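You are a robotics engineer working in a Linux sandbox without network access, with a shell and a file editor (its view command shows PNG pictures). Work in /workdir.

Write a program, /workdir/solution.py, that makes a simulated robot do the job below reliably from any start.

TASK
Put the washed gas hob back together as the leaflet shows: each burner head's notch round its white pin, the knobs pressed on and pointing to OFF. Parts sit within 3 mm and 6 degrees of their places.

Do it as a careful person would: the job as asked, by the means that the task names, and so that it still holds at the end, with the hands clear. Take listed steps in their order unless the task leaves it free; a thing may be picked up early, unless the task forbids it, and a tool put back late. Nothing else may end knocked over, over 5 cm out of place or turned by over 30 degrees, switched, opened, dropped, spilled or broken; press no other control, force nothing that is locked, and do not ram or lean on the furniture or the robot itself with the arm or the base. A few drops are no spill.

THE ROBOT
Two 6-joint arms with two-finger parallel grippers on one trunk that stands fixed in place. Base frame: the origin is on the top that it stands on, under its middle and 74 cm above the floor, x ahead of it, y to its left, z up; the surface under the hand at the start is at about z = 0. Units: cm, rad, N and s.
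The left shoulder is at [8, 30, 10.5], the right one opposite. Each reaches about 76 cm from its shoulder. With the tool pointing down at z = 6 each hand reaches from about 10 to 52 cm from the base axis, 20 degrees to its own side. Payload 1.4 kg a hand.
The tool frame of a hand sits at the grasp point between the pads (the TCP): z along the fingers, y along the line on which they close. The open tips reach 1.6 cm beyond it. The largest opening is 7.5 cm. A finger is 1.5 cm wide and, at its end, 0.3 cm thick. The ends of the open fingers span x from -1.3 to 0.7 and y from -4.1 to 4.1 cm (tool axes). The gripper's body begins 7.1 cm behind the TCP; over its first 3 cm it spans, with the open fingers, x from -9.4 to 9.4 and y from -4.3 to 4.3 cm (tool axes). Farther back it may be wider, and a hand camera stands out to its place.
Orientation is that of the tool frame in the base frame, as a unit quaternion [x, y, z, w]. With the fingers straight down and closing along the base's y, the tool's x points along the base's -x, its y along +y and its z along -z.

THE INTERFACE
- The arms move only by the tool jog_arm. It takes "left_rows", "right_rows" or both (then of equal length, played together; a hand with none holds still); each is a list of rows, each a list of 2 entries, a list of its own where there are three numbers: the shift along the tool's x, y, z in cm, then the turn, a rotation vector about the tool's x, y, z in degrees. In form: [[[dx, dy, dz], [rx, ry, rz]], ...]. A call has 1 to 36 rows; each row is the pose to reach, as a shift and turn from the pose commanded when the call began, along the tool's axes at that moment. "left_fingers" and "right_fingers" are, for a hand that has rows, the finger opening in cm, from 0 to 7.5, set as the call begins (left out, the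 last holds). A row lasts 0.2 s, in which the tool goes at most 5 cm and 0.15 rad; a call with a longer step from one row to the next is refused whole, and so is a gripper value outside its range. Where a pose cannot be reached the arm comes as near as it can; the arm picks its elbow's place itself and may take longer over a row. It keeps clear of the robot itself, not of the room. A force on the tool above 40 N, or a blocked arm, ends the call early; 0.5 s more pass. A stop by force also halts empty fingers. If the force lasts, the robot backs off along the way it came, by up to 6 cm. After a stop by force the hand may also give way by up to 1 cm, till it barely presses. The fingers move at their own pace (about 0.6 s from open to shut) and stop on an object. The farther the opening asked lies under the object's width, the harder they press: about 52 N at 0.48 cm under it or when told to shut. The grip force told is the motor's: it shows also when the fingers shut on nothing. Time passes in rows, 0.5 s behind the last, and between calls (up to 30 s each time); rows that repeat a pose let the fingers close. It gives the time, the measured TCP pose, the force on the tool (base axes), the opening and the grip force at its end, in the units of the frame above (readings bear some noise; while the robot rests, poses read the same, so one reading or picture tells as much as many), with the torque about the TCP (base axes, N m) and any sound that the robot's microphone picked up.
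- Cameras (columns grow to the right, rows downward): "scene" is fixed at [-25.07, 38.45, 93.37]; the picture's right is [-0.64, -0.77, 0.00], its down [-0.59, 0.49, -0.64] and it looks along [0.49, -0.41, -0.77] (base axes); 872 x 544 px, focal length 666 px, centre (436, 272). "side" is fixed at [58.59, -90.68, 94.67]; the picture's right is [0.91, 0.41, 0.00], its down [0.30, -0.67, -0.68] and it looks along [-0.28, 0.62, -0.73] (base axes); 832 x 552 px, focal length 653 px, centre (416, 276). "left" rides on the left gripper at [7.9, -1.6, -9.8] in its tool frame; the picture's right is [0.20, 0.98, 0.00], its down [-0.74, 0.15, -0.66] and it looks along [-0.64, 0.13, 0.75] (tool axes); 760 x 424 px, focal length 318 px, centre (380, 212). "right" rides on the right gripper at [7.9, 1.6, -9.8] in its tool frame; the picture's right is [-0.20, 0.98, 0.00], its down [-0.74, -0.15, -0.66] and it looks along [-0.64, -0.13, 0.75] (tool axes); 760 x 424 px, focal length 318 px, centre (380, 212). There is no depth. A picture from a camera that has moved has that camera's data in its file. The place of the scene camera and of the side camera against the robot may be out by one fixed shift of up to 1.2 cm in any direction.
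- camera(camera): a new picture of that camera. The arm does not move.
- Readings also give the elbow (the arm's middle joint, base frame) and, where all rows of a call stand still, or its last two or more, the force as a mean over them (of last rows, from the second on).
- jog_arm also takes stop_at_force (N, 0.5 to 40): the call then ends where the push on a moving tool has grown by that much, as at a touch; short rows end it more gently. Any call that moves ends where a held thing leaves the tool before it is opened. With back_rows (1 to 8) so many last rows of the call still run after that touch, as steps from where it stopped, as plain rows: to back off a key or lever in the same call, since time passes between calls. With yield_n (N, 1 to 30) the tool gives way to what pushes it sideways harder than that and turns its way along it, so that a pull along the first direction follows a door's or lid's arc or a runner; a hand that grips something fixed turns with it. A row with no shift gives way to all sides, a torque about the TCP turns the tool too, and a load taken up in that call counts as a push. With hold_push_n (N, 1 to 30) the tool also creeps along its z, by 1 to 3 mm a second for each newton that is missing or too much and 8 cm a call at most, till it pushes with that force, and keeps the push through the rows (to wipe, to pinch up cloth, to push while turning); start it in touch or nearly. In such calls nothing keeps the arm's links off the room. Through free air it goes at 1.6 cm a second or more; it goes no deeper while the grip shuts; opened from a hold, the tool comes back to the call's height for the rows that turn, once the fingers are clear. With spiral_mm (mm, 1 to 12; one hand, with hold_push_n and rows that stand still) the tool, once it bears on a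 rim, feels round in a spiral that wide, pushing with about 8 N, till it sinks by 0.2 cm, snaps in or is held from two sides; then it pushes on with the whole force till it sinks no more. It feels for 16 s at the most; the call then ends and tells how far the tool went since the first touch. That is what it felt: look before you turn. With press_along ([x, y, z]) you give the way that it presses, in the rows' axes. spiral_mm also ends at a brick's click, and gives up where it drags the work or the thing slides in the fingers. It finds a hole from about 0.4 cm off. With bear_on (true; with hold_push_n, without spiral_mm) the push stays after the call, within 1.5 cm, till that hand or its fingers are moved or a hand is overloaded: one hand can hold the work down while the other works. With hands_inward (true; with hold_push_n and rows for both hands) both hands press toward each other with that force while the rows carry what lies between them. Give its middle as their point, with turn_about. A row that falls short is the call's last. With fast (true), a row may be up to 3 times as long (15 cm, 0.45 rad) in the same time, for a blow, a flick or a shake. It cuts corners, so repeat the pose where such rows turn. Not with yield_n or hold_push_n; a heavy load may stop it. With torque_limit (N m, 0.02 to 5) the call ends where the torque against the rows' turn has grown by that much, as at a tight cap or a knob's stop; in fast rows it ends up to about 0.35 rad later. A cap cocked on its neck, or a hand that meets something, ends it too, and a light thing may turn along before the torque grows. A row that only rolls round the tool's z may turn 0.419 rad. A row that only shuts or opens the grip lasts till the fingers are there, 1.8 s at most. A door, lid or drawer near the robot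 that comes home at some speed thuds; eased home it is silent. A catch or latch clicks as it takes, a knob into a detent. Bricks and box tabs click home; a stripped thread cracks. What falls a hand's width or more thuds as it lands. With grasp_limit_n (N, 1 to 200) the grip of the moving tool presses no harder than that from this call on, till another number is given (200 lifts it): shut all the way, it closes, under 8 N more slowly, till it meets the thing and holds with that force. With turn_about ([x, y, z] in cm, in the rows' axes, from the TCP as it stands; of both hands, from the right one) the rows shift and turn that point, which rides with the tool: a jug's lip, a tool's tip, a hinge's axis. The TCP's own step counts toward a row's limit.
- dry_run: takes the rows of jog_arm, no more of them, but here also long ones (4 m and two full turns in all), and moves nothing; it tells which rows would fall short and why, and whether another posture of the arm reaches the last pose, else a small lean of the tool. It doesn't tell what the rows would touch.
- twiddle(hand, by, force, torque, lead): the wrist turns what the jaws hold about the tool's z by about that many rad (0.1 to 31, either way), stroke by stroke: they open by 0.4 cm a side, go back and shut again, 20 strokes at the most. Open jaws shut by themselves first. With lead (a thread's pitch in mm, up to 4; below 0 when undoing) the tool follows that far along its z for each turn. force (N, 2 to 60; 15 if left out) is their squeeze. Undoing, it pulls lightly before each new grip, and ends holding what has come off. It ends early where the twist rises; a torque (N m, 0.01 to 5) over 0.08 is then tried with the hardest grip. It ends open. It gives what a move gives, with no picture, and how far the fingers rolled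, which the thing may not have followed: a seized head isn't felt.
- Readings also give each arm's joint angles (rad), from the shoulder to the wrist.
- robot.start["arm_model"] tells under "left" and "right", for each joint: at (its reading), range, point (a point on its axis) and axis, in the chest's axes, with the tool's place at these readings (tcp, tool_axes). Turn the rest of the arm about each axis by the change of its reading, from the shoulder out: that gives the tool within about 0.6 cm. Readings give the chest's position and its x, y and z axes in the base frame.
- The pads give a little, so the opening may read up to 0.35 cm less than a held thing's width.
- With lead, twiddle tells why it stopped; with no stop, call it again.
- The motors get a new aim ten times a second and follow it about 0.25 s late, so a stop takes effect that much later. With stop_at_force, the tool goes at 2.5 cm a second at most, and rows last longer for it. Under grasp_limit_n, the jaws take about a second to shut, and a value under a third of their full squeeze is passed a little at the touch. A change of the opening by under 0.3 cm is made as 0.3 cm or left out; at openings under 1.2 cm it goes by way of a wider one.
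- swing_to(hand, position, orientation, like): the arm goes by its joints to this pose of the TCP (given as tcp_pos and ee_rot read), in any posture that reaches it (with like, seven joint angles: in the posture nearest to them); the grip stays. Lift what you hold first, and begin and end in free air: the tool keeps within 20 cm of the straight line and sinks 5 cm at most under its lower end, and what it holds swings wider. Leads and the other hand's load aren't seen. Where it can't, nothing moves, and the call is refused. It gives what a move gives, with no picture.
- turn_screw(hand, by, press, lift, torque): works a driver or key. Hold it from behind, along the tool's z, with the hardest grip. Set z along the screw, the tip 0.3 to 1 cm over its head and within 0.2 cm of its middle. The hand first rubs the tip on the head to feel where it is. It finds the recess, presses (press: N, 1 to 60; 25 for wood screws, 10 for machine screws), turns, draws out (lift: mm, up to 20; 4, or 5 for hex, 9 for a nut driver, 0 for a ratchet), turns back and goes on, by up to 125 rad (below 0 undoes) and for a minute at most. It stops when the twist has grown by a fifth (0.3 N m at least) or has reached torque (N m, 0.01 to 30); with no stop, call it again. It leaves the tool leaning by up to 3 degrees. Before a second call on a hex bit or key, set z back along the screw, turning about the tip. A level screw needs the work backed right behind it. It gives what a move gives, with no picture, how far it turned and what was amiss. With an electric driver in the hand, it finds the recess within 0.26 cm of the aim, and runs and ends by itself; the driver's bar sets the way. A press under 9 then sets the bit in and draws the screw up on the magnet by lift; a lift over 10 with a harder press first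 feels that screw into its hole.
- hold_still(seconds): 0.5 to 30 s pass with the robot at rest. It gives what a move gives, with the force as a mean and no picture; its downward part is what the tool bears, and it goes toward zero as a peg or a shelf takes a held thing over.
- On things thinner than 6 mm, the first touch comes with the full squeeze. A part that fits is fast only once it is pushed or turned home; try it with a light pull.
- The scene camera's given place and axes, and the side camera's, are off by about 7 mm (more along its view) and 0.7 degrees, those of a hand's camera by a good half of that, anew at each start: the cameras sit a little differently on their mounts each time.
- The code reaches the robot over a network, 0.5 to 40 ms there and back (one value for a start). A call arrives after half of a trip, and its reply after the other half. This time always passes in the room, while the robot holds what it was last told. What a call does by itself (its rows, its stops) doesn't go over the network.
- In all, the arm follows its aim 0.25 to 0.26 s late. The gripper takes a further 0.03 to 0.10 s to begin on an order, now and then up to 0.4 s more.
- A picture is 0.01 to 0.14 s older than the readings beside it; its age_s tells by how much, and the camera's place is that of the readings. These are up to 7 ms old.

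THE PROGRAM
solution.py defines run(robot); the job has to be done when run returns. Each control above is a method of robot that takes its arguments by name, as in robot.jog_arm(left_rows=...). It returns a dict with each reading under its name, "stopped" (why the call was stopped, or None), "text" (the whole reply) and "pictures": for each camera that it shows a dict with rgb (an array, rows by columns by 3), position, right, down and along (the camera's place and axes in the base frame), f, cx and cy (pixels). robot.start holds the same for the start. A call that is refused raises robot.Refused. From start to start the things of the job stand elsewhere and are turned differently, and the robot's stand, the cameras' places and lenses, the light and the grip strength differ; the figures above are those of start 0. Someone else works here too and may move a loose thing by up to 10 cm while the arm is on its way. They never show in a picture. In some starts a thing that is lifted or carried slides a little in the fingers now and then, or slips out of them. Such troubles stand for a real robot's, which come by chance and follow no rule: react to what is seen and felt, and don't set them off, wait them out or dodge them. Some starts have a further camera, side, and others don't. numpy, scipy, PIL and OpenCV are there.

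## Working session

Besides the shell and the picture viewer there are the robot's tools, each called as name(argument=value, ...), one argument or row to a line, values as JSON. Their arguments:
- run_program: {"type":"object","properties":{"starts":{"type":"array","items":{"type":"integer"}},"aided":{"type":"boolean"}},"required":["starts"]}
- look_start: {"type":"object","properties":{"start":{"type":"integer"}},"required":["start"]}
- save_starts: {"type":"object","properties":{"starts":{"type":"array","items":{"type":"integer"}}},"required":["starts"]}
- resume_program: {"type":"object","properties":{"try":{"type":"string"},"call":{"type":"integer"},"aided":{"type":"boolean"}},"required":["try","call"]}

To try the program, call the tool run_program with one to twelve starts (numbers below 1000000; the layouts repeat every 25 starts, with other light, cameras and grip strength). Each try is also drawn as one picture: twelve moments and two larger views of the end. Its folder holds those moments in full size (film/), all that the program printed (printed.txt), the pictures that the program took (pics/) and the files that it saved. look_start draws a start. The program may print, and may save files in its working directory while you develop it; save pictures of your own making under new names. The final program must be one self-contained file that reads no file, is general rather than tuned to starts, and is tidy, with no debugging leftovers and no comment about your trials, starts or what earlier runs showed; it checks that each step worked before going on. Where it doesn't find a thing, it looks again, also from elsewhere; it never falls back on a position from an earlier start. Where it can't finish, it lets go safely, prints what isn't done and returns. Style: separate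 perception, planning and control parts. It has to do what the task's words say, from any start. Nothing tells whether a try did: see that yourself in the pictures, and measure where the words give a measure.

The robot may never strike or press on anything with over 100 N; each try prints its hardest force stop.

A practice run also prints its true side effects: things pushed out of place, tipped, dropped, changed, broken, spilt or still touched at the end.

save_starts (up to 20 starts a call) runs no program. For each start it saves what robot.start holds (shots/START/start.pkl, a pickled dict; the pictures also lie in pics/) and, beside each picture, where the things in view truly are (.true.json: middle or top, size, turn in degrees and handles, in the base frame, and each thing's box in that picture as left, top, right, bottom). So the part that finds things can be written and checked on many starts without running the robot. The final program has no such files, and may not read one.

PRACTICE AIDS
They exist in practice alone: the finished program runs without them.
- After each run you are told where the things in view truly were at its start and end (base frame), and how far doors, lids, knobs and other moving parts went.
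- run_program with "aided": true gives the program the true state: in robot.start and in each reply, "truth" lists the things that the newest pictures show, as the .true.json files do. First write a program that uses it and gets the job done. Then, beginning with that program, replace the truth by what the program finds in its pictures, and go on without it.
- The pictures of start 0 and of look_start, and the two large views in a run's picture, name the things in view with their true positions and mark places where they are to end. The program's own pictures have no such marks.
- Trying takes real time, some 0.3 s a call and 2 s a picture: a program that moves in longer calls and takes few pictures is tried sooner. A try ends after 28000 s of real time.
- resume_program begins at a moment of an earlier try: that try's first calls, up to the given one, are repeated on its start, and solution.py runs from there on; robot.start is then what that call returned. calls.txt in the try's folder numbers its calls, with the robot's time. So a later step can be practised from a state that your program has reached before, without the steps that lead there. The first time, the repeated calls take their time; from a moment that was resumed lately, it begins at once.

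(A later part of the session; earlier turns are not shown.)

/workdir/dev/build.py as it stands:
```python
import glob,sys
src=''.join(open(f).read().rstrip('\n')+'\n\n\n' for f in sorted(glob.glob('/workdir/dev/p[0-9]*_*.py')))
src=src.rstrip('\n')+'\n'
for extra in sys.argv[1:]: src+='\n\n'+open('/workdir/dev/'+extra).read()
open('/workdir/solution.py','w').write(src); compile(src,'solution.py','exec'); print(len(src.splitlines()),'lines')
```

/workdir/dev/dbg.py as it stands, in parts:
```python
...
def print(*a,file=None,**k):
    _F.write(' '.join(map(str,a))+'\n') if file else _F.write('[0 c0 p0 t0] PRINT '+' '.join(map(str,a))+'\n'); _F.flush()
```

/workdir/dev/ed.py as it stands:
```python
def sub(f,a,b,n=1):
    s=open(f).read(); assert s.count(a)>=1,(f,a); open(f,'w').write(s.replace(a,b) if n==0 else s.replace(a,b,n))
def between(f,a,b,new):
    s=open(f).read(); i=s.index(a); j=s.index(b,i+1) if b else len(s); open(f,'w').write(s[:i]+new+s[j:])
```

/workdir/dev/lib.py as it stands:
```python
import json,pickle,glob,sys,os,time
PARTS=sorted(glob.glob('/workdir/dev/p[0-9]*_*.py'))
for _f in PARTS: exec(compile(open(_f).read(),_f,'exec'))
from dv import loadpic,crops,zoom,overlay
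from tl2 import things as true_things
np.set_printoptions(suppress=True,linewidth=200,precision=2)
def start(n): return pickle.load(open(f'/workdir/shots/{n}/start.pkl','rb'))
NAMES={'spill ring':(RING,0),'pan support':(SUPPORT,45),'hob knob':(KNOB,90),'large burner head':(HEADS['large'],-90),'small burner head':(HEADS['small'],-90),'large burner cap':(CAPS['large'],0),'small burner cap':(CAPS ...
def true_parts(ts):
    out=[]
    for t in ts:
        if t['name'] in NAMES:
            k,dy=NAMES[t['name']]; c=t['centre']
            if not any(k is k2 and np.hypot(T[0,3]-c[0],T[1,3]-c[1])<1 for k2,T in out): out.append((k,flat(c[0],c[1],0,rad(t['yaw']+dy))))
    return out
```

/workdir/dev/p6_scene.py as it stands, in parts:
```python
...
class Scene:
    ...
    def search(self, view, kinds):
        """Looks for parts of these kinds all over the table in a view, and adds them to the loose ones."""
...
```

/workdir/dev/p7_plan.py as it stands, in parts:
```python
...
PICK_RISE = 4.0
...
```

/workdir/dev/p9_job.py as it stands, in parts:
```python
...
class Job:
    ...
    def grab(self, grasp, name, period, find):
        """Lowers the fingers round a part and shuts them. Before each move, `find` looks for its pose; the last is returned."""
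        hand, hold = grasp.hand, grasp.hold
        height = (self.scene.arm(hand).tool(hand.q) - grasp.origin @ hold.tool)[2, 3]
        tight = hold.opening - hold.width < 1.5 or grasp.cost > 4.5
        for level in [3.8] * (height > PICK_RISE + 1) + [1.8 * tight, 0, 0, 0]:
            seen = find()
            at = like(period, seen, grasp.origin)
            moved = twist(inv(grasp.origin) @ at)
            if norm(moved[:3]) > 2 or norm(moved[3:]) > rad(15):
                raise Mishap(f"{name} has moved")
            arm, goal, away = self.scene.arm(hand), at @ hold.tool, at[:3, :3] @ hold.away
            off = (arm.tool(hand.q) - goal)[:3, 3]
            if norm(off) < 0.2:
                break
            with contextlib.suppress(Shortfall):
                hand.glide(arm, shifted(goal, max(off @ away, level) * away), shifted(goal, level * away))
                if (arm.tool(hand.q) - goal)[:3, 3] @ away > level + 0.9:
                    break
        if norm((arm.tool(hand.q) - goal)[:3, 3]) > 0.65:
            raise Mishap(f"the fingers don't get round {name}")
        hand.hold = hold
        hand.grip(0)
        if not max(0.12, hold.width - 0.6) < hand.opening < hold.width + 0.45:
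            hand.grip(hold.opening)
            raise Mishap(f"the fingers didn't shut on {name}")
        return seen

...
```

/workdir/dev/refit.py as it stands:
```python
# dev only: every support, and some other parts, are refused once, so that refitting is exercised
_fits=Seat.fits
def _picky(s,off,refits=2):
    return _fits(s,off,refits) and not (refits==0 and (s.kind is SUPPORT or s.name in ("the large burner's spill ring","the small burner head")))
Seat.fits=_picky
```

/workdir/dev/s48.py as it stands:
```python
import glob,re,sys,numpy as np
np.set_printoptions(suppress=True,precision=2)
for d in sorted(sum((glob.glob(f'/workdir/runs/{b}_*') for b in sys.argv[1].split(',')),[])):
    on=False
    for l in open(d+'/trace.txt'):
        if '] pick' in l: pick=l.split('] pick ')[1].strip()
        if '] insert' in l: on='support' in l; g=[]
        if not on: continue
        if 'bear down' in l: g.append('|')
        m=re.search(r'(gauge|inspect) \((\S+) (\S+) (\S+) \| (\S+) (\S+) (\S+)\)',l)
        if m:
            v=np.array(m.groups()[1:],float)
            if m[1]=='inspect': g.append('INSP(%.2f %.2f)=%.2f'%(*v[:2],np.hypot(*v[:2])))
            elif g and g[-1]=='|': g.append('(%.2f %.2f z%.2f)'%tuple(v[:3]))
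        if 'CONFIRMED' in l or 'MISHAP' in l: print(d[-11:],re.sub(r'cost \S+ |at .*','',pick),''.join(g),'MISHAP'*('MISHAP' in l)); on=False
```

run_program(
  starts=[86,49,51,54,57,84],
  aided=true,
)

```text
start 86: the program ran to its end; ended at 67 s after 51 calls; force stops 0; side effects: none; picture: runs/027_start86/film.png
truly, at the start (base frame, cm): spill ring middle [42.8, 65.3, 0.9], turned 168.0 degrees; large burner head middle [27.7, 68.7, 1.3], turned -45.0 degrees; large burner cap middle [22.6, 35.5, 0.8], turned 119.0 degrees; pan support middle [38.2, 85.7, 3.1], turned -66.0 degrees; spill ring middle [36.9, 11.5, 0.9], turned -163.0 degrees; small burner head middle [16.6, 21.1, 1.3], turned 45.0 degrees; small burner cap middle [19.0, 69.0, 0.8], turned -98.0 degrees; pan support middle [37.5, -9.2, 3.1], turned -90.0 degrees; hob knob middle [18.9, 44.9, 1.5], turned -47.0 degrees; hob knob middle [16.6, 54.7, 1.5], turned -167.0 degrees; end plug middle [44.1, -27.8, 1.0], turned -115.0 degrees; thumb nut middle [36.5, -25.0, 0.9], turned -90.0 degrees; end plug middle [44.1, -20.7, 1.0], turned -65.0 degrees; bearing ring middle [28.5, -28.5, 0.5], turned -90.0 degrees; bearing ring middle [28.5, -21.0, 0.5], turned -90.0 degrees; hob leaflet middle [64.3, 37.5, 13.3], turned -89.0 degrees
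truly, at the end (base frame, cm): spill ring middle [42.8, 65.3, 0.9], turned 168.0 degrees; large burner head middle [27.7, 68.7, 1.3], turned -45.0 degrees; large burner cap middle [22.6, 35.5, 0.8], turned 119.0 degrees; pan support middle [38.2, 85.7, 3.1], turned -66.0 degrees; spill ring middle [36.9, 11.5, 0.9], turned -163.0 degrees; small burner head middle [16.6, 21.1, 1.3], turned 45.0 degrees; small burner cap middle [19.0, 69.0, 0.8], turned -98.0 degrees; pan support middle [37.5, -9.2, 3.1], turned -90.0 degrees; hob knob middle [18.9, 44.9, 1.5], turned -47.0 degrees; hob knob middle [16.6, 54.7, 1.5], turned -167.0 degrees; bearing ring middle [28.5, -28.5, 0.5], turned -90.0 degrees; wash arm middle [27.0, -55.0, 1.2], turned -90.0 degrees; bearing ring middle [28.5, -21.0, 0.5], turned -90.0 degrees; thumb nut middle [36.5, -25.0, 0.9], turned -90.0 degrees; end plug middle [44.1, -27.8, 1.0], turned -115.0 degrees; end plug middle [44.1, -20.7, 1.0], turned -65.0 degrees

start 49: the program ran to its end; ended at 44 s after 34 calls; force stops 0; side effects: none; picture: runs/027_start49/film.png
truly, at the start (base frame, cm): spill ring middle [41.5, 3.9, 0.9], turned 140.0 degrees; large burner head middle [11.9, 12.3, 1.3], turned -113.0 degrees; large burner cap middle [19.7, -61.0, 0.8], turned 136.0 degrees; pan support middle [49.9, 28.6, 3.1], turned -95.0 degrees; spill ring middle [38.2, -47.0, 0.9], turned -114.0 degrees; small burner head middle [12.0, -50.0, 1.3], turned -87.0 degrees; small burner cap middle [22.9, -10.6, 0.8], turned -172.0 degrees; pan support middle [39.7, -68.9, 3.1], turned -87.0 degrees; hob knob middle [17.7, -21.6, 1.5], turned -88.0 degrees; hob knob middle [18.5, -44.3, 1.5], turned -172.0 degrees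; new spray plate middle [39.5, 50.5, 0.8], turned -90.0 degrees; limescaled spray plate middle [28.5, 50.5, 0.8], turned -90.0 degrees; bearing ring middle [28.5, -81.0, 0.5], turned -90.0 degrees; clamping knob middle [18.5, 51.5, 0.9], turned -90.0 degrees; bearing ring middle [28.5, -88.5, 0.5], turned -90.0 degrees; thumb nut middle [36.5, -85.0, 0.9], turned -90.0 degrees
truly, at the end (base frame, cm): spill ring middle [41.5, 3.9, 0.9], turned 140.0 degrees; large burner head middle [11.9, 12.3, 1.3], turned -113.0 degrees; large burner cap middle [19.7, -61.0, 0.8], turned 136.0 degrees; pan support middle [49.9, 28.6, 3.1], turned -95.0 degrees; spill ring middle [38.2, -47.0, 0.9], turned -114.0 degrees; small burner head middle [12.0, -50.0, 1.3], turned -87.0 degrees; small burner cap middle [22.9, -10.6, 0.8], turned -172.0 degrees; pan support middle [39.7, -68.9, 3.1], turned -87.0 degrees; hob knob middle [17.7, -21.6, 1.5], turned -88.0 degrees; hob knob middle [18.5, -44.3, 1.5], turned -172.0 degrees; clamping knob middle [18.5, 51.5, 0.9], turned -90.0 degrees; limescaled spray plate middle [28.5, 50.5, 0.8], turned -90.0 degrees; new spray plate middle [39.5, 50.5, 0.8], turned -90.0 degrees; bearing ring middle [28.5, -81.0, 0.5], turned -90.0 degrees; end plug middle [44.1, -80.7, 1.0], turned -65.0 degrees; bearing ring middle [28.5, -88.5, 0.5], turned -90.0 degrees

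start 51: the program ran to its end; ended at 43 s after 34 calls; force stops 0; side effects: none; picture: runs/027_start51/film.png
truly, at the start (base frame, cm): spill ring middle [41.2, 8.0, 0.9], turned -107.0 degrees; large burner head middle [8.7, -15.9, 1.3], turned 83.0 degrees; large burner cap middle [10.7, -55.3, 0.8], turned 161.0 degrees; pan support middle [41.8, 28.3, 3.1], turned -71.0 degrees; spill ring middle [56.6, -51.1, 0.9], turned 100.0 degrees; small burner head middle [17.8, -39.1, 1.3], turned 136.0 degrees; small burner cap middle [26.8, 18.0, 0.8], turned -150.0 degrees; pan support middle [38.0, -68.3, 3.1], turned 13.0 degrees; hob knob middle [17.6, -17.3, 1.5], turned 34.0 degrees; hob knob middle [22.5, -28.2, 1.5], turned 120.0 degrees; new spray plate middle [39.5, 50.5, 0.8], turned -90.0 degrees; limescaled spray plate middle [28.5, 50.5, 0.8], turned -90.0 degrees; bearing ring middle [28.5, -81.0, 0.5], turned -90.0 degrees; clamping knob middle [18.5, 51.5, 0.9], turned -90.0 degrees; bearing ring middle [28.5, -88.5, 0.5], turned -90.0 degrees; thumb nut middle [36.5, -85.0, 0.9], turned -90.0 degrees
truly, at the end (base frame, cm): spill ring middle [41.2, 8.0, 0.9], turned -107.0 degrees; large burner head middle [8.7, -15.9, 1.3], turned 83.0 degrees; large burner cap middle [10.7, -55.3, 0.8], turned 161.0 degrees; pan support middle [41.8, 28.3, 3.1], turned -71.0 degrees; spill ring middle [56.6, -51.1, 0.9], turned 100.0 degrees; small burner head middle [17.8, -39.1, 1.3], turned 136.0 degrees; small burner cap middle [26.8, 18.0, 0.8], turned -150.0 degrees; pan support middle [38.0, -68.3, 3.1], turned 13.0 degrees; hob knob middle [17.6, -17.3, 1.5], turned 34.0 degrees; hob knob middle [22.5, -28.2, 1.5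], turned 120.0 degrees; clamping knob middle [18.5, 51.5, 0.9], turned -90.0 degrees; limescaled spray plate middle [28.5, 50.5, 0.8], turned -90.0 degrees; end plug middle [44.1, -80.7, 1.0], turned -65.0 degrees; new spray plate middle [39.5, 50.5, 0.8], turned -90.0 degrees; end plug middle [44.1, -87.8, 1.0], turned -115.0 degrees; thumb nut middle [36.5, -85.0, 0.9], turned -90.0 degrees

start 54: the program ran to its end; ended at 44 s after 34 calls; force stops 0; side effects: none; picture: runs/027_start54/film.png
truly, at the start (base frame, cm): spill ring middle [35.5, 67.3, 0.9], turned 8.0 degrees; large burner head middle [17.6, 64.6, 1.3], turned -39.0 degrees; large burner cap middle [21.0, 6.0, 0.8], turned 146.0 degrees; pan support middle [31.3, 85.7, 3.1], turned 86.0 degrees; spill ring middle [38.6, 7.3, 0.9], turned 116.0 degrees; small burner head middle [15.5, -4.7, 1.3], turned -154.0 degrees; small burner cap middle [0.6, 70.8, 0.8], turned 80.0 degrees; pan support middle [46.3, -12.1, 3.1], turned -138.0 degrees; hob knob middle [15.4, 74.3, 1.5], turned -22.0 degrees; hob knob middle [15.1, 25.2, 1.5], turned -36.0 degrees; end plug middle [39.1, -32.8, 1.0], turned -115.0 degrees; end plug middle [39.1, -25.7, 1.0], turned -65.0 degrees; thumb nut middle [31.5, -30.0, 0.9], turned -90.0 degrees; hob leaflet middle [58.1, 39.0, 13.3], turned -91.0 degrees; bearing ring middle [23.5, -26.0, 0.5], turned -90.0 degrees; bearing ring middle [23.5, -33.5, 0.5], turned -90.0 degrees
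truly, at the end (base frame, cm): spill ring middle [35.5, 67.3, 0.9], turned 8.0 degrees; large burner head middle [17.6, 64.6, 1.3], turned -39.0 degrees; large burner cap middle [21.0, 6.0, 0.8], turned 146.0 degrees; pan support middle [31.3, 85.7, 3.1], turned 86.0 degrees; spill ring middle [38.6, 7.3, 0.9], turned 116.0 degrees; small burner head middle [15.5, -4.7, 1.3], turned -154.0 degrees; small burner cap middle [0.6, 70.8, 0.8], turned 80.0 degrees; pan support middle [46.3, -12.1, 3.1], turned -138.0 degrees; hob knob middle [15.4, 74.3, 1.5], turned -22.0 degrees; hob knob middle [15.1, 25.2, 1.5], turned -36.0 degrees; bearing ring middle [23.5, -33.5, 0.5], turned -90.0 degrees; bearing ring middle [23.5, -26.0, 0.5], turned -90.0 degrees; thumb nut middle [31.5, -30.0, 0.9], turned -90.0 degrees; wash arm middle [22.0, -60.0, 1.2], turned -90.0 degrees; end plug middle [39.1, -32.8, 1.0], turned -115.0 degrees; end plug middle [39.1, -25.7, 1.0], turned -65.0 degrees

start 57: the program ran to its end; ended at 41 s after 34 calls; force stops 0; side effects: none; picture: runs/027_start57/film.png
truly, at the start (base frame, cm): spill ring middle [36.7, 2.9, 0.9], turned 83.0 degrees; large burner head middle [22.7, -16.3, 1.3], turned -167.0 degrees; large burner cap middle [24.3, -51.8, 0.8], turned 157.0 degrees; pan support middle [32.6, 21.5, 3.1], turned -3.0 degrees; spill ring middle [40.8, -52.9, 0.9], turned -92.0 degrees; small burner head middle [1.6, -51.4, 1.3], turned 61.0 degrees; small burner cap middle [22.7, -4.7, 0.8], turned -75.0 degrees; pan support middle [30.5, -72.2, 3.1], turned 6.0 degrees; hob knob middle [6.5, 14.4, 1.5], turned 32.0 degrees; hob knob middle [24.2, -33.6, 1.5], turned -15.0 degrees; new spray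 plate middle [39.5, 45.5, 0.8], turned -90.0 degrees; limescaled spray plate middle [28.5, 45.5, 0.8], turned -90.0 degrees; hob leaflet middle [63.4, -28.3, 13.3], turned -86.0 degrees; clamping knob middle [18.5, 46.5, 0.9], turned -90.0 degrees; spray head leaflet middle [56.4, 60.5, 13.3], turned -90.0 degrees
truly, at the end (base frame, cm): spill ring middle [36.7, 2.9, 0.9], turned 83.0 degrees; large burner head middle [22.7, -16.3, 1.3], turned -167.0 degrees; large burner cap middle [24.3, -51.8, 0.8], turned 157.0 degrees; pan support middle [32.6, 21.5, 3.1], turned -3.0 degrees; spill ring middle [40.8, -52.9, 0.9], turned -92.0 degrees; small burner head middle [1.6, -51.4, 1.3], turned 61.0 degrees; small burner cap middle [22.7, -4.7, 0.8], turned -75.0 degrees; pan support middle [30.5, -72.2, 3.1], turned 6.0 degrees; hob knob middle [6.5, 14.4, 1.5], turned 32.0 degrees; hob knob middle [24.2, -33.6, 1.5], turned -15.0 degrees; clamping knob middle [18.5, 46.5, 0.9], turned -90.0 degrees; limescaled spray plate middle [28.5, 45.5, 0.8], turned -90.0 degrees; new spray plate middle [39.5, 45.5, 0.8], turned -90.0 degrees; end plug middle [44.1, -85.7, 1.0], turned -65.0 degrees; bearing ring middle [28.5, -86.0, 0.5], turned -90.0 degrees; thumb nut middle [36.5, -90.0, 0.9], turned -90.0 degrees

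start 84: the program ran to its end; ended at 52 s after 40 calls; force stops 0; side effects: none; picture: runs/027_start84/film.png
truly, at the start (base frame, cm): spill ring middle [16.6, 9.8, 0.9], turned 163.0 degrees; large burner head middle [6.5, -14.7, 1.3], turned -36.0 degrees; large burner cap middle [24.1, -30.4, 0.8], turned -48.0 degrees; pan support middle [-13.1, 13.6, 3.1], turned -164.0 degrees; spill ring middle [53.4, -27.3, 0.9], turned 60.0 degrees; small burner head middle [54.2, -53.6, 1.3], turned -34.0 degrees; small burner cap middle [22.8, 26.7, 0.8], turned 121.0 degrees; pan support middle [69.7, -35.6, 3.1], turned 42.0 degrees; hob knob middle [10.8, -7.6, 1.5], turned -44.0 degrees; hob knob middle [33.2, -31.7, 1.5], turned 138.0 degrees; hob leaflet middle [54.1, 5.0, 13.3], turned -47.0 degrees; bearing ring middle [70.4, -58.3, 0.5], turned -45.0 degrees
truly, at the end (base frame, cm): spill ring middle [16.6, 9.8, 0.9], turned 163.0 degrees; large burner head middle [6.5, -14.7, 1.3], turned -36.0 degrees; large burner cap middle [24.1, -30.4, 0.8], turned -48.0 degrees; pan support middle [-13.1, 13.6, 3.1], turned -164.0 degrees; spill ring middle [53.4, -27.3, 0.9], turned 60.0 degrees; small burner head middle [54.2, -53.6, 1.3], turned -34.0 degrees; small burner cap middle [22.8, 26.7, 0.8], turned 121.0 degrees; pan support middle [69.7, -35.6, 3.1], turned 42.0 degrees; hob knob middle [10.8, -7.6, 1.5], turned -44.0 degrees; hob knob middle [33.2, -31.7, 1.5], turned 138.0 degrees; new spray plate middle [-14.8, 42.4, 0.8], turned -45.0 degrees; spray head leaflet middle [-13.5, 65.0, 13.3], turned -45.0 degrees; limescaled spray plate middle [-22.6, 34.6, 0.8], turned -45.0 degrees; hob leaflet middle [54.1,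 5.0, 13.3], turned -47.0 degrees
```

```bash
cd /workdir/dev; tail -25 /workdir/runs/027_start51/trace.txt | cut -c1-200
```

```text
    self.fetch(self.locate(seats[0].kind), seats)
    ~~~~~~~~~~^^^^^^^^^^^^^^^^^^^^^^^^^^^^^^^^^^^
  File "solution.py", line 2662, in g
    try: r=f(*a,**k)
           ~^^^^^^^^
  File "solution.py", line 2549, in fetch
    self.pick(grasp, part)
    ~~~~~~~~~^^^^^^^^^^^^^
  File "solution.py", line 2662, in g
    try: r=f(*a,**k)
           ~^^^^^^^^
  File "solution.py", line 2351, in pick
    seen = self.grab(grasp, f"the {kind.name}", 0 if part.toppled else kind.period, lambda: self.watch(hand, part).pose)
  File "solution.py", line 2324, in grab
    for level in [3.8] * (height > PICK_RISE + 1) + [1.8 * tight, 0, 0, 0]:
                 ~~~~~~^~~~~~~~~~~~~~~~~~~~~~~~~~
TypeError: can't multiply sequence by non-int of type 'numpy.bool'

[0 c0 p0 t0] PRINT EXC rt.toppled else kind.period, lambda: self.watch(hand, part).pose)
  File "solution.py", line 2324, in grab
    for level in [3.8] * (height > PICK_RISE + 1) + [1.8 * tight, 0, 0, 0]:
                 ~~~~~~^~~~~~~~~~~~~~~~~~~~~~~~~~
TypeError: can't multiply sequence by non-int of type 'numpy.bool'

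[74 c34 p11 t43] end rss 209 cpu 16
```

```bash
cd /workdir/dev; cat > x9.py <<'E'
from ed import *
f='p9_job.py'
sub(f,'''        tight = hold.opening - hold.width < 1.5 or grasp.cost > 4.5
        for level in [3.8] * (height > PICK_RISE + 1) + [1.8 * tight, 0, 0, 0]:
''','''        tight = hold.opening - hold.width < 1.5 or grasp.cost > 4.5
        for level in (3.8, 1.8, 0, 0, 0) if height > PICK_RISE + 1 else (1.8 if tight else 0, 0, 0, 0):
''')
E
./py x9.py; python3 build.py dbg.py refit.py
```

```text
2720 lines
```

run_program(
  starts=[86,49,51,54,57,84],
  aided=true,
)

```text
start 86: the program ran to its end; ended at 1111 s after 619 calls; force stops 0; side effects: none; picture: runs/028_start86/film.png
truly, at the start (base frame, cm): spill ring middle [42.8, 65.3, 0.9], turned 168.0 degrees; large burner head middle [27.7, 68.7, 1.3], turned -45.0 degrees; large burner cap middle [22.6, 35.5, 0.8], turned 119.0 degrees; pan support middle [38.2, 85.7, 3.1], turned -66.0 degrees; spill ring middle [36.9, 11.5, 0.9], turned -163.0 degrees; small burner head middle [16.6, 21.1, 1.3], turned 45.0 degrees; small burner cap middle [19.0, 69.0, 0.8], turned -98.0 degrees; pan support middle [37.5, -9.2, 3.1], turned -90.0 degrees; hob knob middle [18.9, 44.9, 1.5], turned -47.0 degrees; hob knob middle [16.6, 54.7, 1.5], turned -167.0 degrees; end plug middle [44.1, -27.8, 1.0], turned -115.0 degrees; thumb nut middle [36.5, -25.0, 0.9], turned -90.0 degrees; end plug middle [44.1, -20.7, 1.0], turned -65.0 degrees; bearing ring middle [28.5, -28.5, 0.5], turned -90.0 degrees; bearing ring middle [28.5, -21.0, 0.5], turned -90.0 degrees; hob leaflet middle [64.3, 37.5, 13.3], turned -89.0 degrees
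truly, at the end (base frame, cm): spill ring middle [42.0, 29.5, 5.9], turned 99.0 degrees; large burner head middle [42.0, 48.5, 7.5], turned -90.0 degrees; large burner cap middle [42.1, 48.4, 8.9], turned 120.0 degrees; pan support middle [42.2, 48.5, 8.1], turned -90.0 degrees; spill ring middle [42.1, 48.5, 5.9], turned -122.0 degrees; small burner head middle [41.9, 29.5, 7.5], turned -89.0 degrees; small burner cap middle [41.9, 29.4, 8.9], turned -178.0 degrees; pan support middle [42.0, 29.5, 8.1], turned -91.0 degrees; hob knob middle [29.7, 33.0, 6.7], turned -90.0 degrees; hob knob middle [29.7, 45.0, 6.7], turned -90.0 degrees; bearing ring middle [28.5, -28.5, 0.5], turned -90.0 degrees; wash arm middle [27.0, -55.0, 1.2], turned -90.0 degrees; bearing ring middle [28.5, -21.0, 0.5], turned -90.0 degrees; thumb nut middle [36.5, -25.0, 0.9], turned -90.0 degrees; end plug middle [44.1, -27.8, 1.0], turned -115.0 degrees; end plug middle [44.1, -20.7, 1.0], turned -65.0 degrees

start 49: the program ran to its end; ended at 929 s after 497 calls; force stops 0; side effects: none; picture: runs/028_start49/film.png
truly, at the start (base frame, cm): spill ring middle [41.5, 3.9, 0.9], turned 140.0 degrees; large burner head middle [11.9, 12.3, 1.3], turned -113.0 degrees; large burner cap middle [19.7, -61.0, 0.8], turned 136.0 degrees; pan support middle [49.9, 28.6, 3.1], turned -95.0 degrees; spill ring middle [38.2, -47.0, 0.9], turned -114.0 degrees; small burner head middle [12.0, -50.0, 1.3], turned -87.0 degrees; small burner cap middle [22.9, -10.6, 0.8], turned -172.0 degrees; pan support middle [39.7, -68.9, 3.1], turned -87.0 degrees; hob knob middle [17.7, -21.6, 1.5], turned -88.0 degrees; hob knob middle [18.5, -44.3, 1.5], turned -172.0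 degrees; new spray plate middle [39.5, 50.5, 0.8], turned -90.0 degrees; limescaled spray plate middle [28.5, 50.5, 0.8], turned -90.0 degrees; bearing ring middle [28.5, -81.0, 0.5], turned -90.0 degrees; clamping knob middle [18.5, 51.5, 0.9], turned -90.0 degrees; bearing ring middle [28.5, -88.5, 0.5], turned -90.0 degrees; thumb nut middle [36.5, -85.0, 0.9], turned -90.0 degrees
truly, at the end (base frame, cm): spill ring middle [42.0, -11.5, 5.9], turned 100.0 degrees; large burner head middle [41.9, -11.5, 7.5], turned -90.0 degrees; large burner cap middle [41.8, -11.5, 8.9], turned -123.0 degrees; pan support middle [42.0, -11.4, 8.1], turned 179.0 degrees; spill ring middle [41.9, -30.5, 5.9], turned -98.0 degrees; small burner head middle [42.1, -30.6, 7.5], turned -91.0 degrees; small burner cap middle [42.1, -30.6, 8.9], turned 178.0 degrees; pan support middle [42.0, -30.4, 8.1], turned 0.0 degrees; hob knob middle [29.7, -15.0, 6.7], turned -90.0 degrees; hob knob middle [29.7, -27.0, 6.7], turned -90.0 degrees; clamping knob middle [18.5, 51.5, 0.9], turned -90.0 degrees; limescaled spray plate middle [28.5, 50.5, 0.8], turned -90.0 degrees; new spray plate middle [39.5, 50.5, 0.8], turned -90.0 degrees

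start 51: the program ran to its end; ended at 1340 s after 696 calls; force stops 0; side effects: none; picture: runs/028_start51/film.png
truly, at the start (base frame, cm): spill ring middle [41.2, 8.0, 0.9], turned -107.0 degrees; large burner head middle [8.7, -15.9, 1.3], turned 83.0 degrees; large burner cap middle [10.7, -55.3, 0.8], turned 161.0 degrees; pan support middle [41.8, 28.3, 3.1], turned -71.0 degrees; spill ring middle [56.6, -51.1, 0.9], turned 100.0 degrees; small burner head middle [17.8, -39.1, 1.3], turned 136.0 degrees; small burner cap middle [26.8, 18.0, 0.8], turned -150.0 degrees; pan support middle [38.0, -68.3, 3.1], turned 13.0 degrees; hob knob middle [17.6, -17.3, 1.5], turned 34.0 degrees; hob knob middle [22.5, -28.2, 1.5], turned 120.0 degrees; new spray plate middle [39.5, 50.5, 0.8], turned -90.0 degrees; limescaled spray plate middle [28.5, 50.5, 0.8], turned -90.0 degrees; bearing ring middle [28.5, -81.0, 0.5], turned -90.0 degrees; clamping knob middle [18.5, 51.5, 0.9], turned -90.0 degrees; bearing ring middle [28.5, -88.5, 0.5], turned -90.0 degrees; thumb nut middle [36.5, -85.0, 0.9], turned -90.0 degrees
truly, at the end (base frame, cm): spill ring middle [42.0, -11.6, 5.9], turned -90.0 degrees; large burner head middle [41.9, -11.5, 7.5], turned -90.0 degrees; large burner cap middle [41.9, -11.5, 8.9], turned -79.0 degrees; pan support middle [41.9, -11.6, 8.1], turned -90.0 degrees; spill ring middle [41.9, -30.5, 5.9], turned 132.0 degrees; small burner head middle [42.1, -30.6, 7.5], turned -89.0 degrees; small burner cap middle [42.0, -30.6, 8.9], turned 141.0 degrees; pan support middle [42.1, -30.6, 8.1], turned 1.0 degrees; hob knob middle [29.7, -15.0, 6.7], turned -90.0 degrees; hob knob middle [29.7, -27.0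, 6.7], turned -90.0 degrees; clamping knob middle [18.5, 51.5, 0.9], turned -90.0 degrees; limescaled spray plate middle [28.5, 50.5, 0.8], turned -90.0 degrees; new spray plate middle [39.5, 50.5, 0.8], turned -90.0 degrees

start 54: the program ran to its end; ended at 1098 s after 608 calls; force stops 0; side effects: none; picture: runs/028_start54/film.png
truly, at the start (base frame, cm): spill ring middle [35.5, 67.3, 0.9], turned 8.0 degrees; large burner head middle [17.6, 64.6, 1.3], turned -39.0 degrees; large burner cap middle [21.0, 6.0, 0.8], turned 146.0 degrees; pan support middle [31.3, 85.7, 3.1], turned 86.0 degrees; spill ring middle [38.6, 7.3, 0.9], turned 116.0 degrees; small burner head middle [15.5, -4.7, 1.3], turned -154.0 degrees; small burner cap middle [0.6, 70.8, 0.8], turned 80.0 degrees; pan support middle [46.3, -12.1, 3.1], turned -138.0 degrees; hob knob middle [15.4, 74.3, 1.5], turned -22.0 degrees; hob knob middle [15.1, 25.2, 1.5], turned -36.0 degrees; end plug middle [39.1, -32.8, 1.0], turned -115.0 degrees; end plug middle [39.1, -25.7, 1.0], turned -65.0 degrees; thumb nut middle [31.5, -30.0, 0.9], turned -90.0 degrees; hob leaflet middle [58.1, 39.0, 13.3], turned -91.0 degrees; bearing ring middle [23.5, -26.0, 0.5], turned -90.0 degrees; bearing ring middle [23.5, -33.5, 0.5], turned -90.0 degrees
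truly, at the end (base frame, cm): spill ring middle [37.1, 24.5, 5.9], turned -14.0 degrees; large burner head middle [37.0, 43.6, 7.5], turned -90.0 degrees; large burner cap middle [37.0, 43.7, 8.9], turned -124.0 degrees; pan support middle [37.0, 43.7, 8.1], turned 90.0 degrees; spill ring middle [37.0, 43.5, 5.9], turned -164.0 degrees; small burner head middle [37.1, 24.4, 7.5], turned -90.0 degrees; small burner cap middle [37.1, 24.4, 8.9], turned -29.0 degrees; pan support middle [37.2, 24.3, 8.1], turned -180.0 degrees; hob knob middle [24.7, 40.0, 6.7], turned -89.0 degrees; hob knob middle [24.7, 28.0, 6.7], turned -90.0 degrees; bearing ring middle [23.5, -33.5, 0.5], turned -90.0 degrees; thumb nut middle [31.5, -30.0, 0.9], turned -90.0 degrees; wash arm middle [22.0, -60.0, 1.2], turned -90.0 degrees; end plug middle [39.1, -32.8, 1.0], turned -115.0 degrees; end plug middle [39.1, -25.7, 1.0], turned -65.0 degrees; hob leaflet middle [58.1, 39.0, 13.3], turned -91.0 degrees

start 57: the program ran to its end; ended at 1021 s after 558 calls; force stops 0; side effects: none; picture: runs/028_start57/film.png
truly, at the start (base frame, cm): spill ring middle [36.7, 2.9, 0.9], turned 83.0 degrees; large burner head middle [22.7, -16.3, 1.3], turned -167.0 degrees; large burner cap middle [24.3, -51.8, 0.8], turned 157.0 degrees; pan support middle [32.6, 21.5, 3.1], turned -3.0 degrees; spill ring middle [40.8, -52.9, 0.9], turned -92.0 degrees; small burner head middle [1.6, -51.4, 1.3], turned 61.0 degrees; small burner cap middle [22.7, -4.7, 0.8], turned -75.0 degrees; pan support middle [30.5, -72.2, 3.1], turned 6.0 degrees; hob knob middle [6.5, 14.4, 1.5], turned 32.0 degrees; hob knob middle [24.2, -33.6, 1.5], turned -15.0 degrees; new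 spray plate middle [39.5, 45.5, 0.8], turned -90.0 degrees; limescaled spray plate middle [28.5, 45.5, 0.8], turned -90.0 degrees; hob leaflet middle [63.4, -28.3, 13.3], turned -86.0 degrees; clamping knob middle [18.5, 46.5, 0.9], turned -90.0 degrees; spray head leaflet middle [56.4, 60.5, 13.3], turned -90.0 degrees
truly, at the end (base frame, cm): spill ring middle [41.9, -16.6, 5.9], turned 45.0 degrees; large burner head middle [41.9, -16.5, 7.5], turned -88.0 degrees; large burner cap middle [41.9, -16.5, 8.9], turned -133.0 degrees; pan support middle [41.9, -16.5, 8.1], turned -1.0 degrees; spill ring middle [41.9, -35.5, 5.9], turned -64.0 degrees; small burner head middle [42.0, -35.5, 7.5], turned -92.0 degrees; small burner cap middle [41.9, -35.4, 8.9], turned 175.0 degrees; pan support middle [41.8, -35.5, 8.1], turned 0.0 degrees; hob knob middle [29.7, -20.0, 6.7], turned -91.0 degrees; hob knob middle [29.7, -32.0, 6.8], turned -92.0 degrees; clamping knob middle [18.5, 46.5, 0.9], turned -90.0 degrees; limescaled spray plate middle [28.5, 45.5, 0.8], turned -90.0 degrees; new spray plate middle [39.5, 45.5, 0.8], turned -90.0 degrees; spray guard middle [18.5, 74.0, 1.3], turned -90.0 degrees; scrap tray middle [36.0, 74.0, 1.3], turned -90.0 degrees

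start 84: the program ran to its end; ended at 1088 s after 551 calls; force stops 0; side effects: none; picture: runs/028_start84/film.png
truly, at the start (base frame, cm): spill ring middle [16.6, 9.8, 0.9], turned 163.0 degrees; large burner head middle [6.5, -14.7, 1.3], turned -36.0 degrees; large burner cap middle [24.1, -30.4, 0.8], turned -48.0 degrees; pan support middle [-13.1, 13.6, 3.1], turned -164.0 degrees; spill ring middle [53.4, -27.3, 0.9], turned 60.0 degrees; small burner head middle [54.2, -53.6, 1.3], turned -34.0 degrees; small burner cap middle [22.8, 26.7, 0.8], turned 121.0 degrees; pan support middle [69.7, -35.6, 3.1], turned 42.0 degrees; hob knob middle [10.8, -7.6, 1.5], turned -44.0 degrees; hob knob middle [33.2, -31.7, 1.5], turned 138.0 degrees; hob leaflet middle [54.1, 5.0, 13.3], turned -47.0 degrees; bearing ring middle [70.4, -58.3, 0.5], turned -45.0 degrees
truly, at the end (base frame, cm): spill ring middle [44.1, -13.1, 5.9], turned 132.0 degrees; large burner head middle [30.7, 0.3, 7.5], turned -45.0 degrees; large burner cap middle [30.7, 0.2, 8.9], turned 47.0 degrees; pan support middle [44.1, -13.1, 8.1], turned 135.0 degrees; spill ring middle [30.8, 0.3, 5.9], turned 119.0 degrees; small burner head middle [44.2, -13.1, 7.5], turned -46.0 degrees; small burner cap middle [44.3, -13.1, 8.9], turned 146.0 degrees; pan support middle [30.6, 0.2, 8.1], turned 135.0 degrees; hob knob middle [24.5, -10.8, 6.7], turned -45.0 degrees; hob knob middle [33.0, -19.3, 6.7], turned -44.0 degrees; new spray plate middle [-14.8, 42.4, 0.8], turned -45.0 degrees; spray head leaflet middle [-13.5, 65.0, 13.3], turned -45.0 degrees; limescaled spray plate middle [-22.6, 34.6, 0.8], turned -45.0 degrees
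```

```bash
cd /workdir/dev; ./sm 028; ./py s48.py 028; ./py s47.py 028 'support' | tail -30
```

```text
start49 t 929 ok 10  r10.+ r20.! r15.+ r15.+ r10.! r15.+ r20.+ r20.+ r25..! r25..+ l30..! r20.+ r10.+ r5.+
      [c89 p27 t137] MISHAP in confirm the large burner's spill ring doesn't sit right
      [c175 p51 t288] MISHAP in confirm the small burner head doesn't sit right
      [c305 p90 t516] MISHAP in confirm the small burner's pan support doesn't sit right
      [c401 p119 t732] MISHAP in confirm the large burner's pan support doesn't sit right
start51 t 1340 ok 10  r35.+ r25.! r20.+ r0v. r20.+ r15.! r20.+ r20.+ r30.+ r25! r30.! r25.+ l30...! r25...! r30! r25..+ r25v. r10.+ r5.+
      [c107 p32 t160] MISHAP in confirm the large burner's spill ring doesn't sit right
      [c229 p66 t373] MISHAP in confirm the small burner head doesn't sit right
      [c337 p97 t555] MISHAP in play the right arm was stopped (stopped in row 5 (right hand): the held thing left the tool; the command
      [c375 p108 t616] MISHAP in confirm the small burner's pan support doesn't sit right
      [c465 p135 t811] MISHAP in confirm the large burner's pan support doesn't sit right
      [c526 p154 t951] MISHAP in confirm the large burner's pan support doesn't sit right
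      [c534 p156 t966] MISHAP in watch the pan support isn't where it was
start54 t 1098 ok 10  l15.+ l10.! l10.+ l10.+ l10.! l10.+ l10.+ l15.+ l35...! l25...+ l35...! l20..+ l20.+ l5v. l5.+
      [c92 p28 t147] MISHAP in confirm the large burner's spill ring doesn't sit right
      [c187 p55 t311] MISHAP in confirm the small burner head doesn't sit right
      [c334 p100 t582] MISHAP in confirm the large burner's pan support doesn't sit right
      [c462 p140 t834] MISHAP in confirm the small burner's pan support doesn't sit right
start57 t 1021 ok 10  r15.+ r15.! r15.+ r30.+ r10.! r15.+ r15.+ r15.+ r25..! r25...+ r30..! r25..+ r30.+ r25.!!!+
      [c92 p28 t140] MISHAP in confirm the large burner's spill ring doesn't sit right
      [c182 p53 t305] MISHAP in confirm the small burner head doesn't sit right
      [c326 p97 t561] MISHAP in confirm the small burner's pan support doesn't sit right
      [c440 p132 t788] MISHAP in confirm the large burner's pan support doesn't sit right
      [c543 p164 t994] MISHAP in play the right arm falls short
      [c545 p164 t996] MISHAP in play the right arm falls short
      [c547 p164 t999] MISHAP in play the right arm falls short
start84 t 1088 ok 10  r15.+ r20.! r15.+ r10.+ r30.! r25.+ r15.+ l40.+ l25..! r25...! r30..+ r40..+ r15.+ r10.+
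      [c100 p30 t166] MISHAP in confirm the large burner's spill ring doesn't sit right
      [c189 p55 t324] MISHAP in confirm the small burner head doesn't sit right
      [c346 p102 t628] MISHAP in confirm the large burner's pan support doesn't sit right
      [c392 p116 t748] MISHAP in confirm the small burner's pan support doesn't sit right
start86 t 1111 ok 10  l20.+ l15.! l20.+ l25.+ l15.! l20.+ l20! l10.+ l20.+ l40...! l30...+ l25..! l25..! l30.+ l5.+ l0v. l10.+
      [c108 p32 t168] MISHAP in confirm the large burner's spill ring doesn't sit right
      [c197 p57 t319] MISHAP in confirm the small burner head doesn't sit right
      [c237 p68 t390] MISHAP in pick the fingers don't get round the large burner cap
      [c359 p109 t609] MISHAP in confirm the large burner's pan support doesn't sit right
      [c452 p138 t788] MISHAP in confirm the small burner's pan support doesn't sit right
      [c496 p151 t869] MISHAP in confirm the small burner's pan support doesn't sit right
028_start49 right lean 25  |(-0.17 -0.03 z0.06)|(0.08 0.04 z0.04)INSP(0.05 0.05)=0.07 MISHAP
028_start49 right lean 25  |(-0.12 -0.09 z0.03)|(0.03 0.07 z0.06)INSP(0.05 0.04)=0.06 
028_start49 left lean 30  |(-0.20 -0.03 z0.04)|(0.08 -0.08 z0.07)INSP(0.09 -0.08)=0.12 MISHAP
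028_start49 right lean 20  |(-0.10 -0.00 z0.06)INSP(-0.05 -0.01)=0.05 
028_start51 right lean 30  |(-0.00 -0.02 z0.08)INSP(0.08 -0.02)=0.08 MISHAP
028_start51 right lean 25  |(-0.07 0.04 z0.06)INSP(-0.05 0.02)=0.05 
028_start51 left lean 30  |(0.19 0.09 z0.09)|(0.04 -0.14 z0.06)|(-0.13 -0.01 z0.06)INSP(-0.06 -0.02)=0.06 MISHAP
028_start51 right lean 25  |(-0.15 0.13 z0.01)|(0.16 -0.08 z-0.00)|(0.08 0.10 z0.02)INSP(0.18 0.06)=0.19 MISHAP
028_start51 right lean 25  |(0.15 -0.05 z0.10)|(-0.02 -0.08 z0.10)INSP(-0.03 -0.10)=0.10 
028_start54 left lean 35  |(-0.26 0.03 z0.07)|(-0.11 -0.11 z0.15)|(-0.01 0.08 z0.10)INSP(-0.02 0.06)=0.06 MISHAP
028_start54 left lean 25  |(0.09 0.13 z0.13)|(0.17 -0.03 z0.07)|(0.05 0.05 z0.07)INSP(0.10 0.12)=0.16 
028_start54 left lean 35  |(-0.11 -0.02 z0.02)|(-0.13 0.04 z0.04)|(-0.09 -0.05 z0.08)INSP(-0.14 -0.06)=0.15 MISHAP
028_start54 left lean 20  |(0.13 0.05 z0.11)|(0.06 0.00 z0.11)INSP(0.23 0.00)=0.23INSP(0.17 -0.02)=0.17 
028_start57 right lean 25  |(0.01 -0.13 z0.15)|(0.05 0.02 z0.14)INSP(0.02 0.02)=0.03 MISHAP
028_start57 right lean 25  |(0.08 0.07 z0.12)|(-0.14 0.12 z0.12)|(-0.05 -0.07 z0.12)INSP(-0.04 -0.09)=0.10 
028_start57 right lean 30  |(-0.09 0.10 z0.05)|(-0.05 0.03 z0.04)INSP(-0.01 0.01)=0.01 MISHAP
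028_start57 right lean 25  |(0.13 0.06 z0.12)|(0.01 -0.03 z0.09)INSP(0.08 -0.03)=0.09 
028_start84 left lean 25  |(-0.05 -0.13 z0.00)|(0.02 -0.05 z0.03)INSP(-0.05 -0.04)=0.06 MISHAP
028_start84 right lean 25  |(-0.08 0.10 z0.03)|(0.14 -0.01 z0.02)|(0.09 0.06 z0.01)INSP(0.13 0.05)=0.14 MISHAP
028_start84 right lean 30  |(0.12 0.03 z0.04)|(-0.03 -0.07 z-0.04)INSP(-0.08 0.00)=0.08 
028_start84 right lean 40  |(0.08 0.21 z0.06)|(0.04 -0.07 z0.06)INSP(0.09 -0.12)=0.15 
028_start86 left lean 40  |(-0.26 0.08 z0.04)|(-0.13 0.08 z0.04)|(0.05 -0.07 z0.01)INSP(0.08 -0.06)=0.10 MISHAP
028_start86 left lean 30  |(0.11 0.16 z0.05)|(0.13 -0.15 z0.09)|(0.06 -0.06 z0.10)INSP(0.08 -0.01)=0.08 
028_start86 left lean 25  |(-0.16 -0.07 z0.07)|(-0.01 0.10 z0.06)INSP(0.02 0.13)=0.13 MISHAP
028_start86 left lean 25  |(0.11 -0.09 z0.11)|(0.08 0.07 z0.11)INSP(0.21 0.07)=0.22 MISHAP
028_start86 left lean 30  |(0.04 -0.03 z-0.03)INSP(-0.01 0.04)=0.04 
028_start49 small meas [0.01 0.06] true [0.  0.1] 0.10
028_start49 large meas [0.03 0.04] true [0.  0.1] 0.10
028_start51 small meas [ 0.02 -0.05] true [ 0.1 -0.1] 0.14
028_start51 large meas [-0.09 -0.05] true [-0.1 -0.1] 0.14
028_start54 large meas [-0.01  0.16] true [0.  0.2] 0.20
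028_start54 small meas [ 0.11 -0.13] true [ 0.2 -0.2] 0.28
028_start57 small meas [-0.09 -0.04] true [-0.2  0. ] 0.20
028_start57 large meas [0.08 0.04] true [-0.1  0. ] 0.10
028_start86 large meas [0.06 0.05] true [0.2 0. ] 0.20
028_start86 small meas [-0.04  0.02] true [0. 0.] 0.00
ring 10 meas [-0.02 -0.03] [0.06 0.06] true [-0.05 -0.03] [0.07 0.06] err [0.03 0.  ] [0.03 0.03]
head 10 meas [0.01 0.03] [0.03 0.04] true [-0.01  0.01] [0.05 0.07] err [0.02 0.02] [0.04 0.06]
cap 10 meas [0.04 0.01] [0.05 0.05] true [-0.03 -0.02] [0.1 0.1] err [0.07 0.03] [0.07 0.07]
support 10 meas [0.01 0.01] [0.06 0.08] true [0.01 0.  ] [0.12 0.11] err [-0.    0.01] [0.09 0.05]
knob 5 meas [-0.01  0.  ] [0.01 0.01] true [0.01 0.  ] [0. 0.] err [-0.02  0.  ] [0.01 0.01]
```

```bash
cd /workdir/dev; tail -62 /workdir/runs/028_start57/trace.txt | grep -v "measure\|   hob" | cut -c1-220; cat > s49.py <<'E'
import glob,re,sys,numpy as np
np.set_printoptions(suppress=True,precision=3,linewidth=200)
R=[]
for d in sorted(sum((glob.glob(f'/workdir/runs/{b}_*') for b in sys.argv[1].split(',')),[])):
    on=False
    for l in open(d+'/trace.txt'):
        if '] pick' in l: m=re.search(r'pick (\w+) .*lean (\S+) at \[\s*(\S+)\s+(\S+)',l); pick=(m[1]=='left',float(m[2]),float(m[3]))
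        if '] insert' in l: on='support' in l; g=None
        if not on: continue
        m=re.search(r'(gauge|inspect) \((\S+) (\S+) (\S+) \| (\S+) (\S+) (\S+)\)',l)
        if m:
            v=np.array(m.groups()[1:],float)
            if m[1]=='gauge': g=v; lag=np.array(re.search(r'lag \[([^\]]*)\]',l)[1].split(),float)
            else: R.append(np.r_[pick,g,v,lag]); on=False
R=np.array(R); D=R[:,9:12]-R[:,3:6]
print(len(R),'mean shift',D.mean(0),'std',D.std(0)); print('gauge mean',R[:,3:9].mean(0),R[:,3:9].std(0)); print('insp',R[:,9:15].mean(0),R[:,9:15].std(0))
names='left lean at gx gy gz grx gry grz ix iy iz irx iry irz lx ly lz'.split()
for k in (0,1): print('xy'[k],{n:round(np.corrcoef(D[:,k],R[:,i])[0,1],2) for i,n in enumerate(names)})
for k,cols in ((0,[3,5,7]),(1,[4,6,8])):
    A=np.c_[np.ones(len(R)),R[:,cols]]; x=np.linalg.lstsq(A,R[:,9+k],rcond=None)[0]; print(x,(A@x-R[:,9+k]).std())
E
./py s49.py 022,023,024,025,026,028
```

```text
[1370 c500 p150 t895]   gauge (-0.06 0.46 2.83 | 0.4 -0.2 1.2) lag [-0.07  0.38  0.04] w 1.11
[1384 c503 p151 t903]   gauge (-0.08 -0.00 1.31 | -0.1 0.0 0.2) lag [-0.09  0.05 -0.19] w 1.11
[1384 c503 p151 t903]   bear down 2
[1401 c506 p152 t913]   gauge (0.06 0.01 0.06 | 0.3 -1.4 -0.0) lag [-0.03  0.12  0.19] w 1.11
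[1401 c506 p152 t913]   press 19 [-0.    0.06  0.08  0.15  0.05  0.  ]
[1411 c506 p152 t922] SOUND heard: snap
[1411 c507 p152 t922]   press -4 [ 0.   -0.01 -0.02 -0.03 -0.01 -0.  ]
[1420 c509 p153 t926]   gauge (0.04 0.01 -0.06 | 0.2 -1.4 0.1) lag [-0.03  0.01  0.09] w 1.11
[1435 c514 p154 t936]   inspect (0.00 0.01 -0.05 | -0.0 -0.8 -0.2)
[1435 c514 p154 t936] CONFIRMED the left knob (0.00 0.00 0.00 | -0.0 -0.0 -0.2)
[1435 c514 p154 t936] === serve the left knob rss 268 cpu 256
[1435 c514 p154 t936] engage right [-0.93  0.83 -0.05  1.23  3.41 -0.82] [ 0.27 -0.09 -0.26 -0.   -0.02]
[1440 c517 p155 t941]   watch knob sc 0.74 n 76 sur 0.2 dbt 3.03 (23.81 -33.24 -0.01 | -0.1 -0.0 74.5) in tool (1.31 0.17 8.70 | -1
[1446 c519 p157 t941] pick right cost 7.4 lean 25 at [-0.86  0.    3.43] open 2.1
[1446 c519 p157 t941] engage right [-0.93  0.84 -0.05  1.23  3.41 -0.82] [ 0.26 -0.09 -0.26 -0.   -0.02]
[1453 c523 p158 t951]   watch knob sc 0.76 n 79 sur 0.6 dbt 0.20 (23.83 -33.33 0.02 | 0.0 -0.1 74.6) in tool (2.22 0.40 7.20 | -0
[1456 c526 p159 t956]   watch knob sc 0.71 n 78 sur 0.7 dbt 0.16 (23.89 -33.31 0.05 | 0.1 -0.2 74.8) in tool (1.30 -0.06 4.96 | -
[1461 c529 p160 t961]   watch knob sc 0.71 n 73 sur 0.6 dbt 0.15 (23.90 -33.36 0.01 | 0.0 -0.1 74.9) in tool (0.60 -0.12 3.44 | -
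[1465 c533 p161 t964]   held vs plan (0.04 0.02 0.12 | 0.5 -1.4 1.2) width 1.09
[1465 c533 p161 t964] insert the right knob
[1475 c536 p162 t968]   gauge (-0.48 0.04 2.45 | 0.7 0.7 0.6) lag [-0.49 -0.01 -0.33] w 1.09
[1489 c539 p163 t976]   gauge (0.02 0.06 1.35 | 0.0 0.3 0.1) lag [-0.05  0.05 -0.11] w 1.09
[1489 c539 p163 t976]   bear down 2
[1506 c542 p164 t987]   gauge (0.09 0.07 0.08 | -0.4 -1.1 -0.5) lag [0.1  0.03 0.18] w 1.09
[1506 c542 p164 t987]   press 19 [-0.    0.05  0.08  0.14  0.02  0.01]
[1512 c542 p164 t994] SHORT row 10 (row 10: the arm would meet the robot's body; short by 0.6 cm and 0.017 rad)
[1512 c543 p164 t994] MISHAP in play the right arm falls short
[1512 c543 p164 t994]   press 25 [-0.    0.07  0.1   0.17  0.02  0.01]
[1516 c544 p164 t996] SHORT row 8 (row 8: the arm would meet the robot's body; short by 0.5 cm and 0.017 rad)
[1516 c545 p164 t996] MISHAP in play the right arm falls short
[1516 c545 p164 t996]   press 31 [-0.    0.08  0.12  0.21  0.03  0.01]
[1519 c546 p164 t999] SHORT row 7 (row 7: the arm would meet the robot's body; short by 1.2 cm and 0.052 rad)
[1519 c547 p164 t999] MISHAP in play the right arm falls short
[1519 c547 p164 t999]   press -4 [ 0.   -0.01 -0.02 -0.03 -0.   -0.  ]
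[1529 c550 p165 t1005]   gauge (0.06 0.05 0.07 | -0.6 -1.4 -0.9) lag [ 0.33 -0.08  0.33] w 1.09
[1543 c555 p166 t1015]   inspect (0.07 0.07 0.06 | 0.2 -0.4 -1.0)
[1543 c555 p166 t1015] CONFIRMED the right knob (0.02 0.02 0.00 | -0.0 -0.0 -1.0)
[1543 c555 p166 t1015] RECOVER right None w 2.1 at [ 28.39 -31.59  12.41]
[1547 c558 p166 t1021] end rss 278 cpu 280
82 mean shift [ 0.007  0.006 -0.011] std [0.054 0.037 0.043]
gauge mean [ 0.005 -0.009  0.061  0.05   0.502  0.039] [0.063 0.054 0.033 0.191 0.495 0.373]
insp [ 0.012 -0.002  0.049  0.054 -0.029  0.089] [0.079 0.057 0.042 0.192 0.233 0.49 ]
x {'left': np.float64(-0.21), 'lean': np.float64(-0.11), 'at': np.float64(-0.08), 'gx': np.float64(-0.1), 'gy': np.float64(0.23), 'gz': np.float64(0.1), 'grx': np.float64(-0.15), 'gry': np.float64(-0.1), 'grz': np.float64(-0.2), 'ix': np.float64(0.6), 'iy': np.float64(0.07), 'iz': np.float64(0.26), 'irx': np.float64(-0.19), 'iry': np.float64(-0.08), 'irz': np.float64(-0.2), 'lx': np.float64(0.0), 'ly': np.float64(-0.23), 'lz': np.float64(0.05)}
y {'left': np.float64(0.21), 'lean': np.float64(-0.08), 'at': np.float64(-0.07), 'gx': np.float64(0.2), 'gy': np.float64(-0.26), 'gz': np.float64(-0.08), 'grx': np.float64(0.05), 'gry': np.float64(-0.13), 'grz': np.float64(-0.12), 'ix': np.float64(-0.0), 'iy': np.float64(0.41), 'iz': np.float64(-0.05), 'irx': np.float64(0.11), 'iry': np.float64(-0.07), 'irz': np.float64(0.04), 'lx': np.float64(0.04), 'ly': np.float64(0.09), 'lz': np.float64(0.05)}
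[ 0.007  0.896  0.136 -0.015] 0.05277464861556362
[ 0.004  0.798  0.032 -0.017] 0.03526601847918615
```

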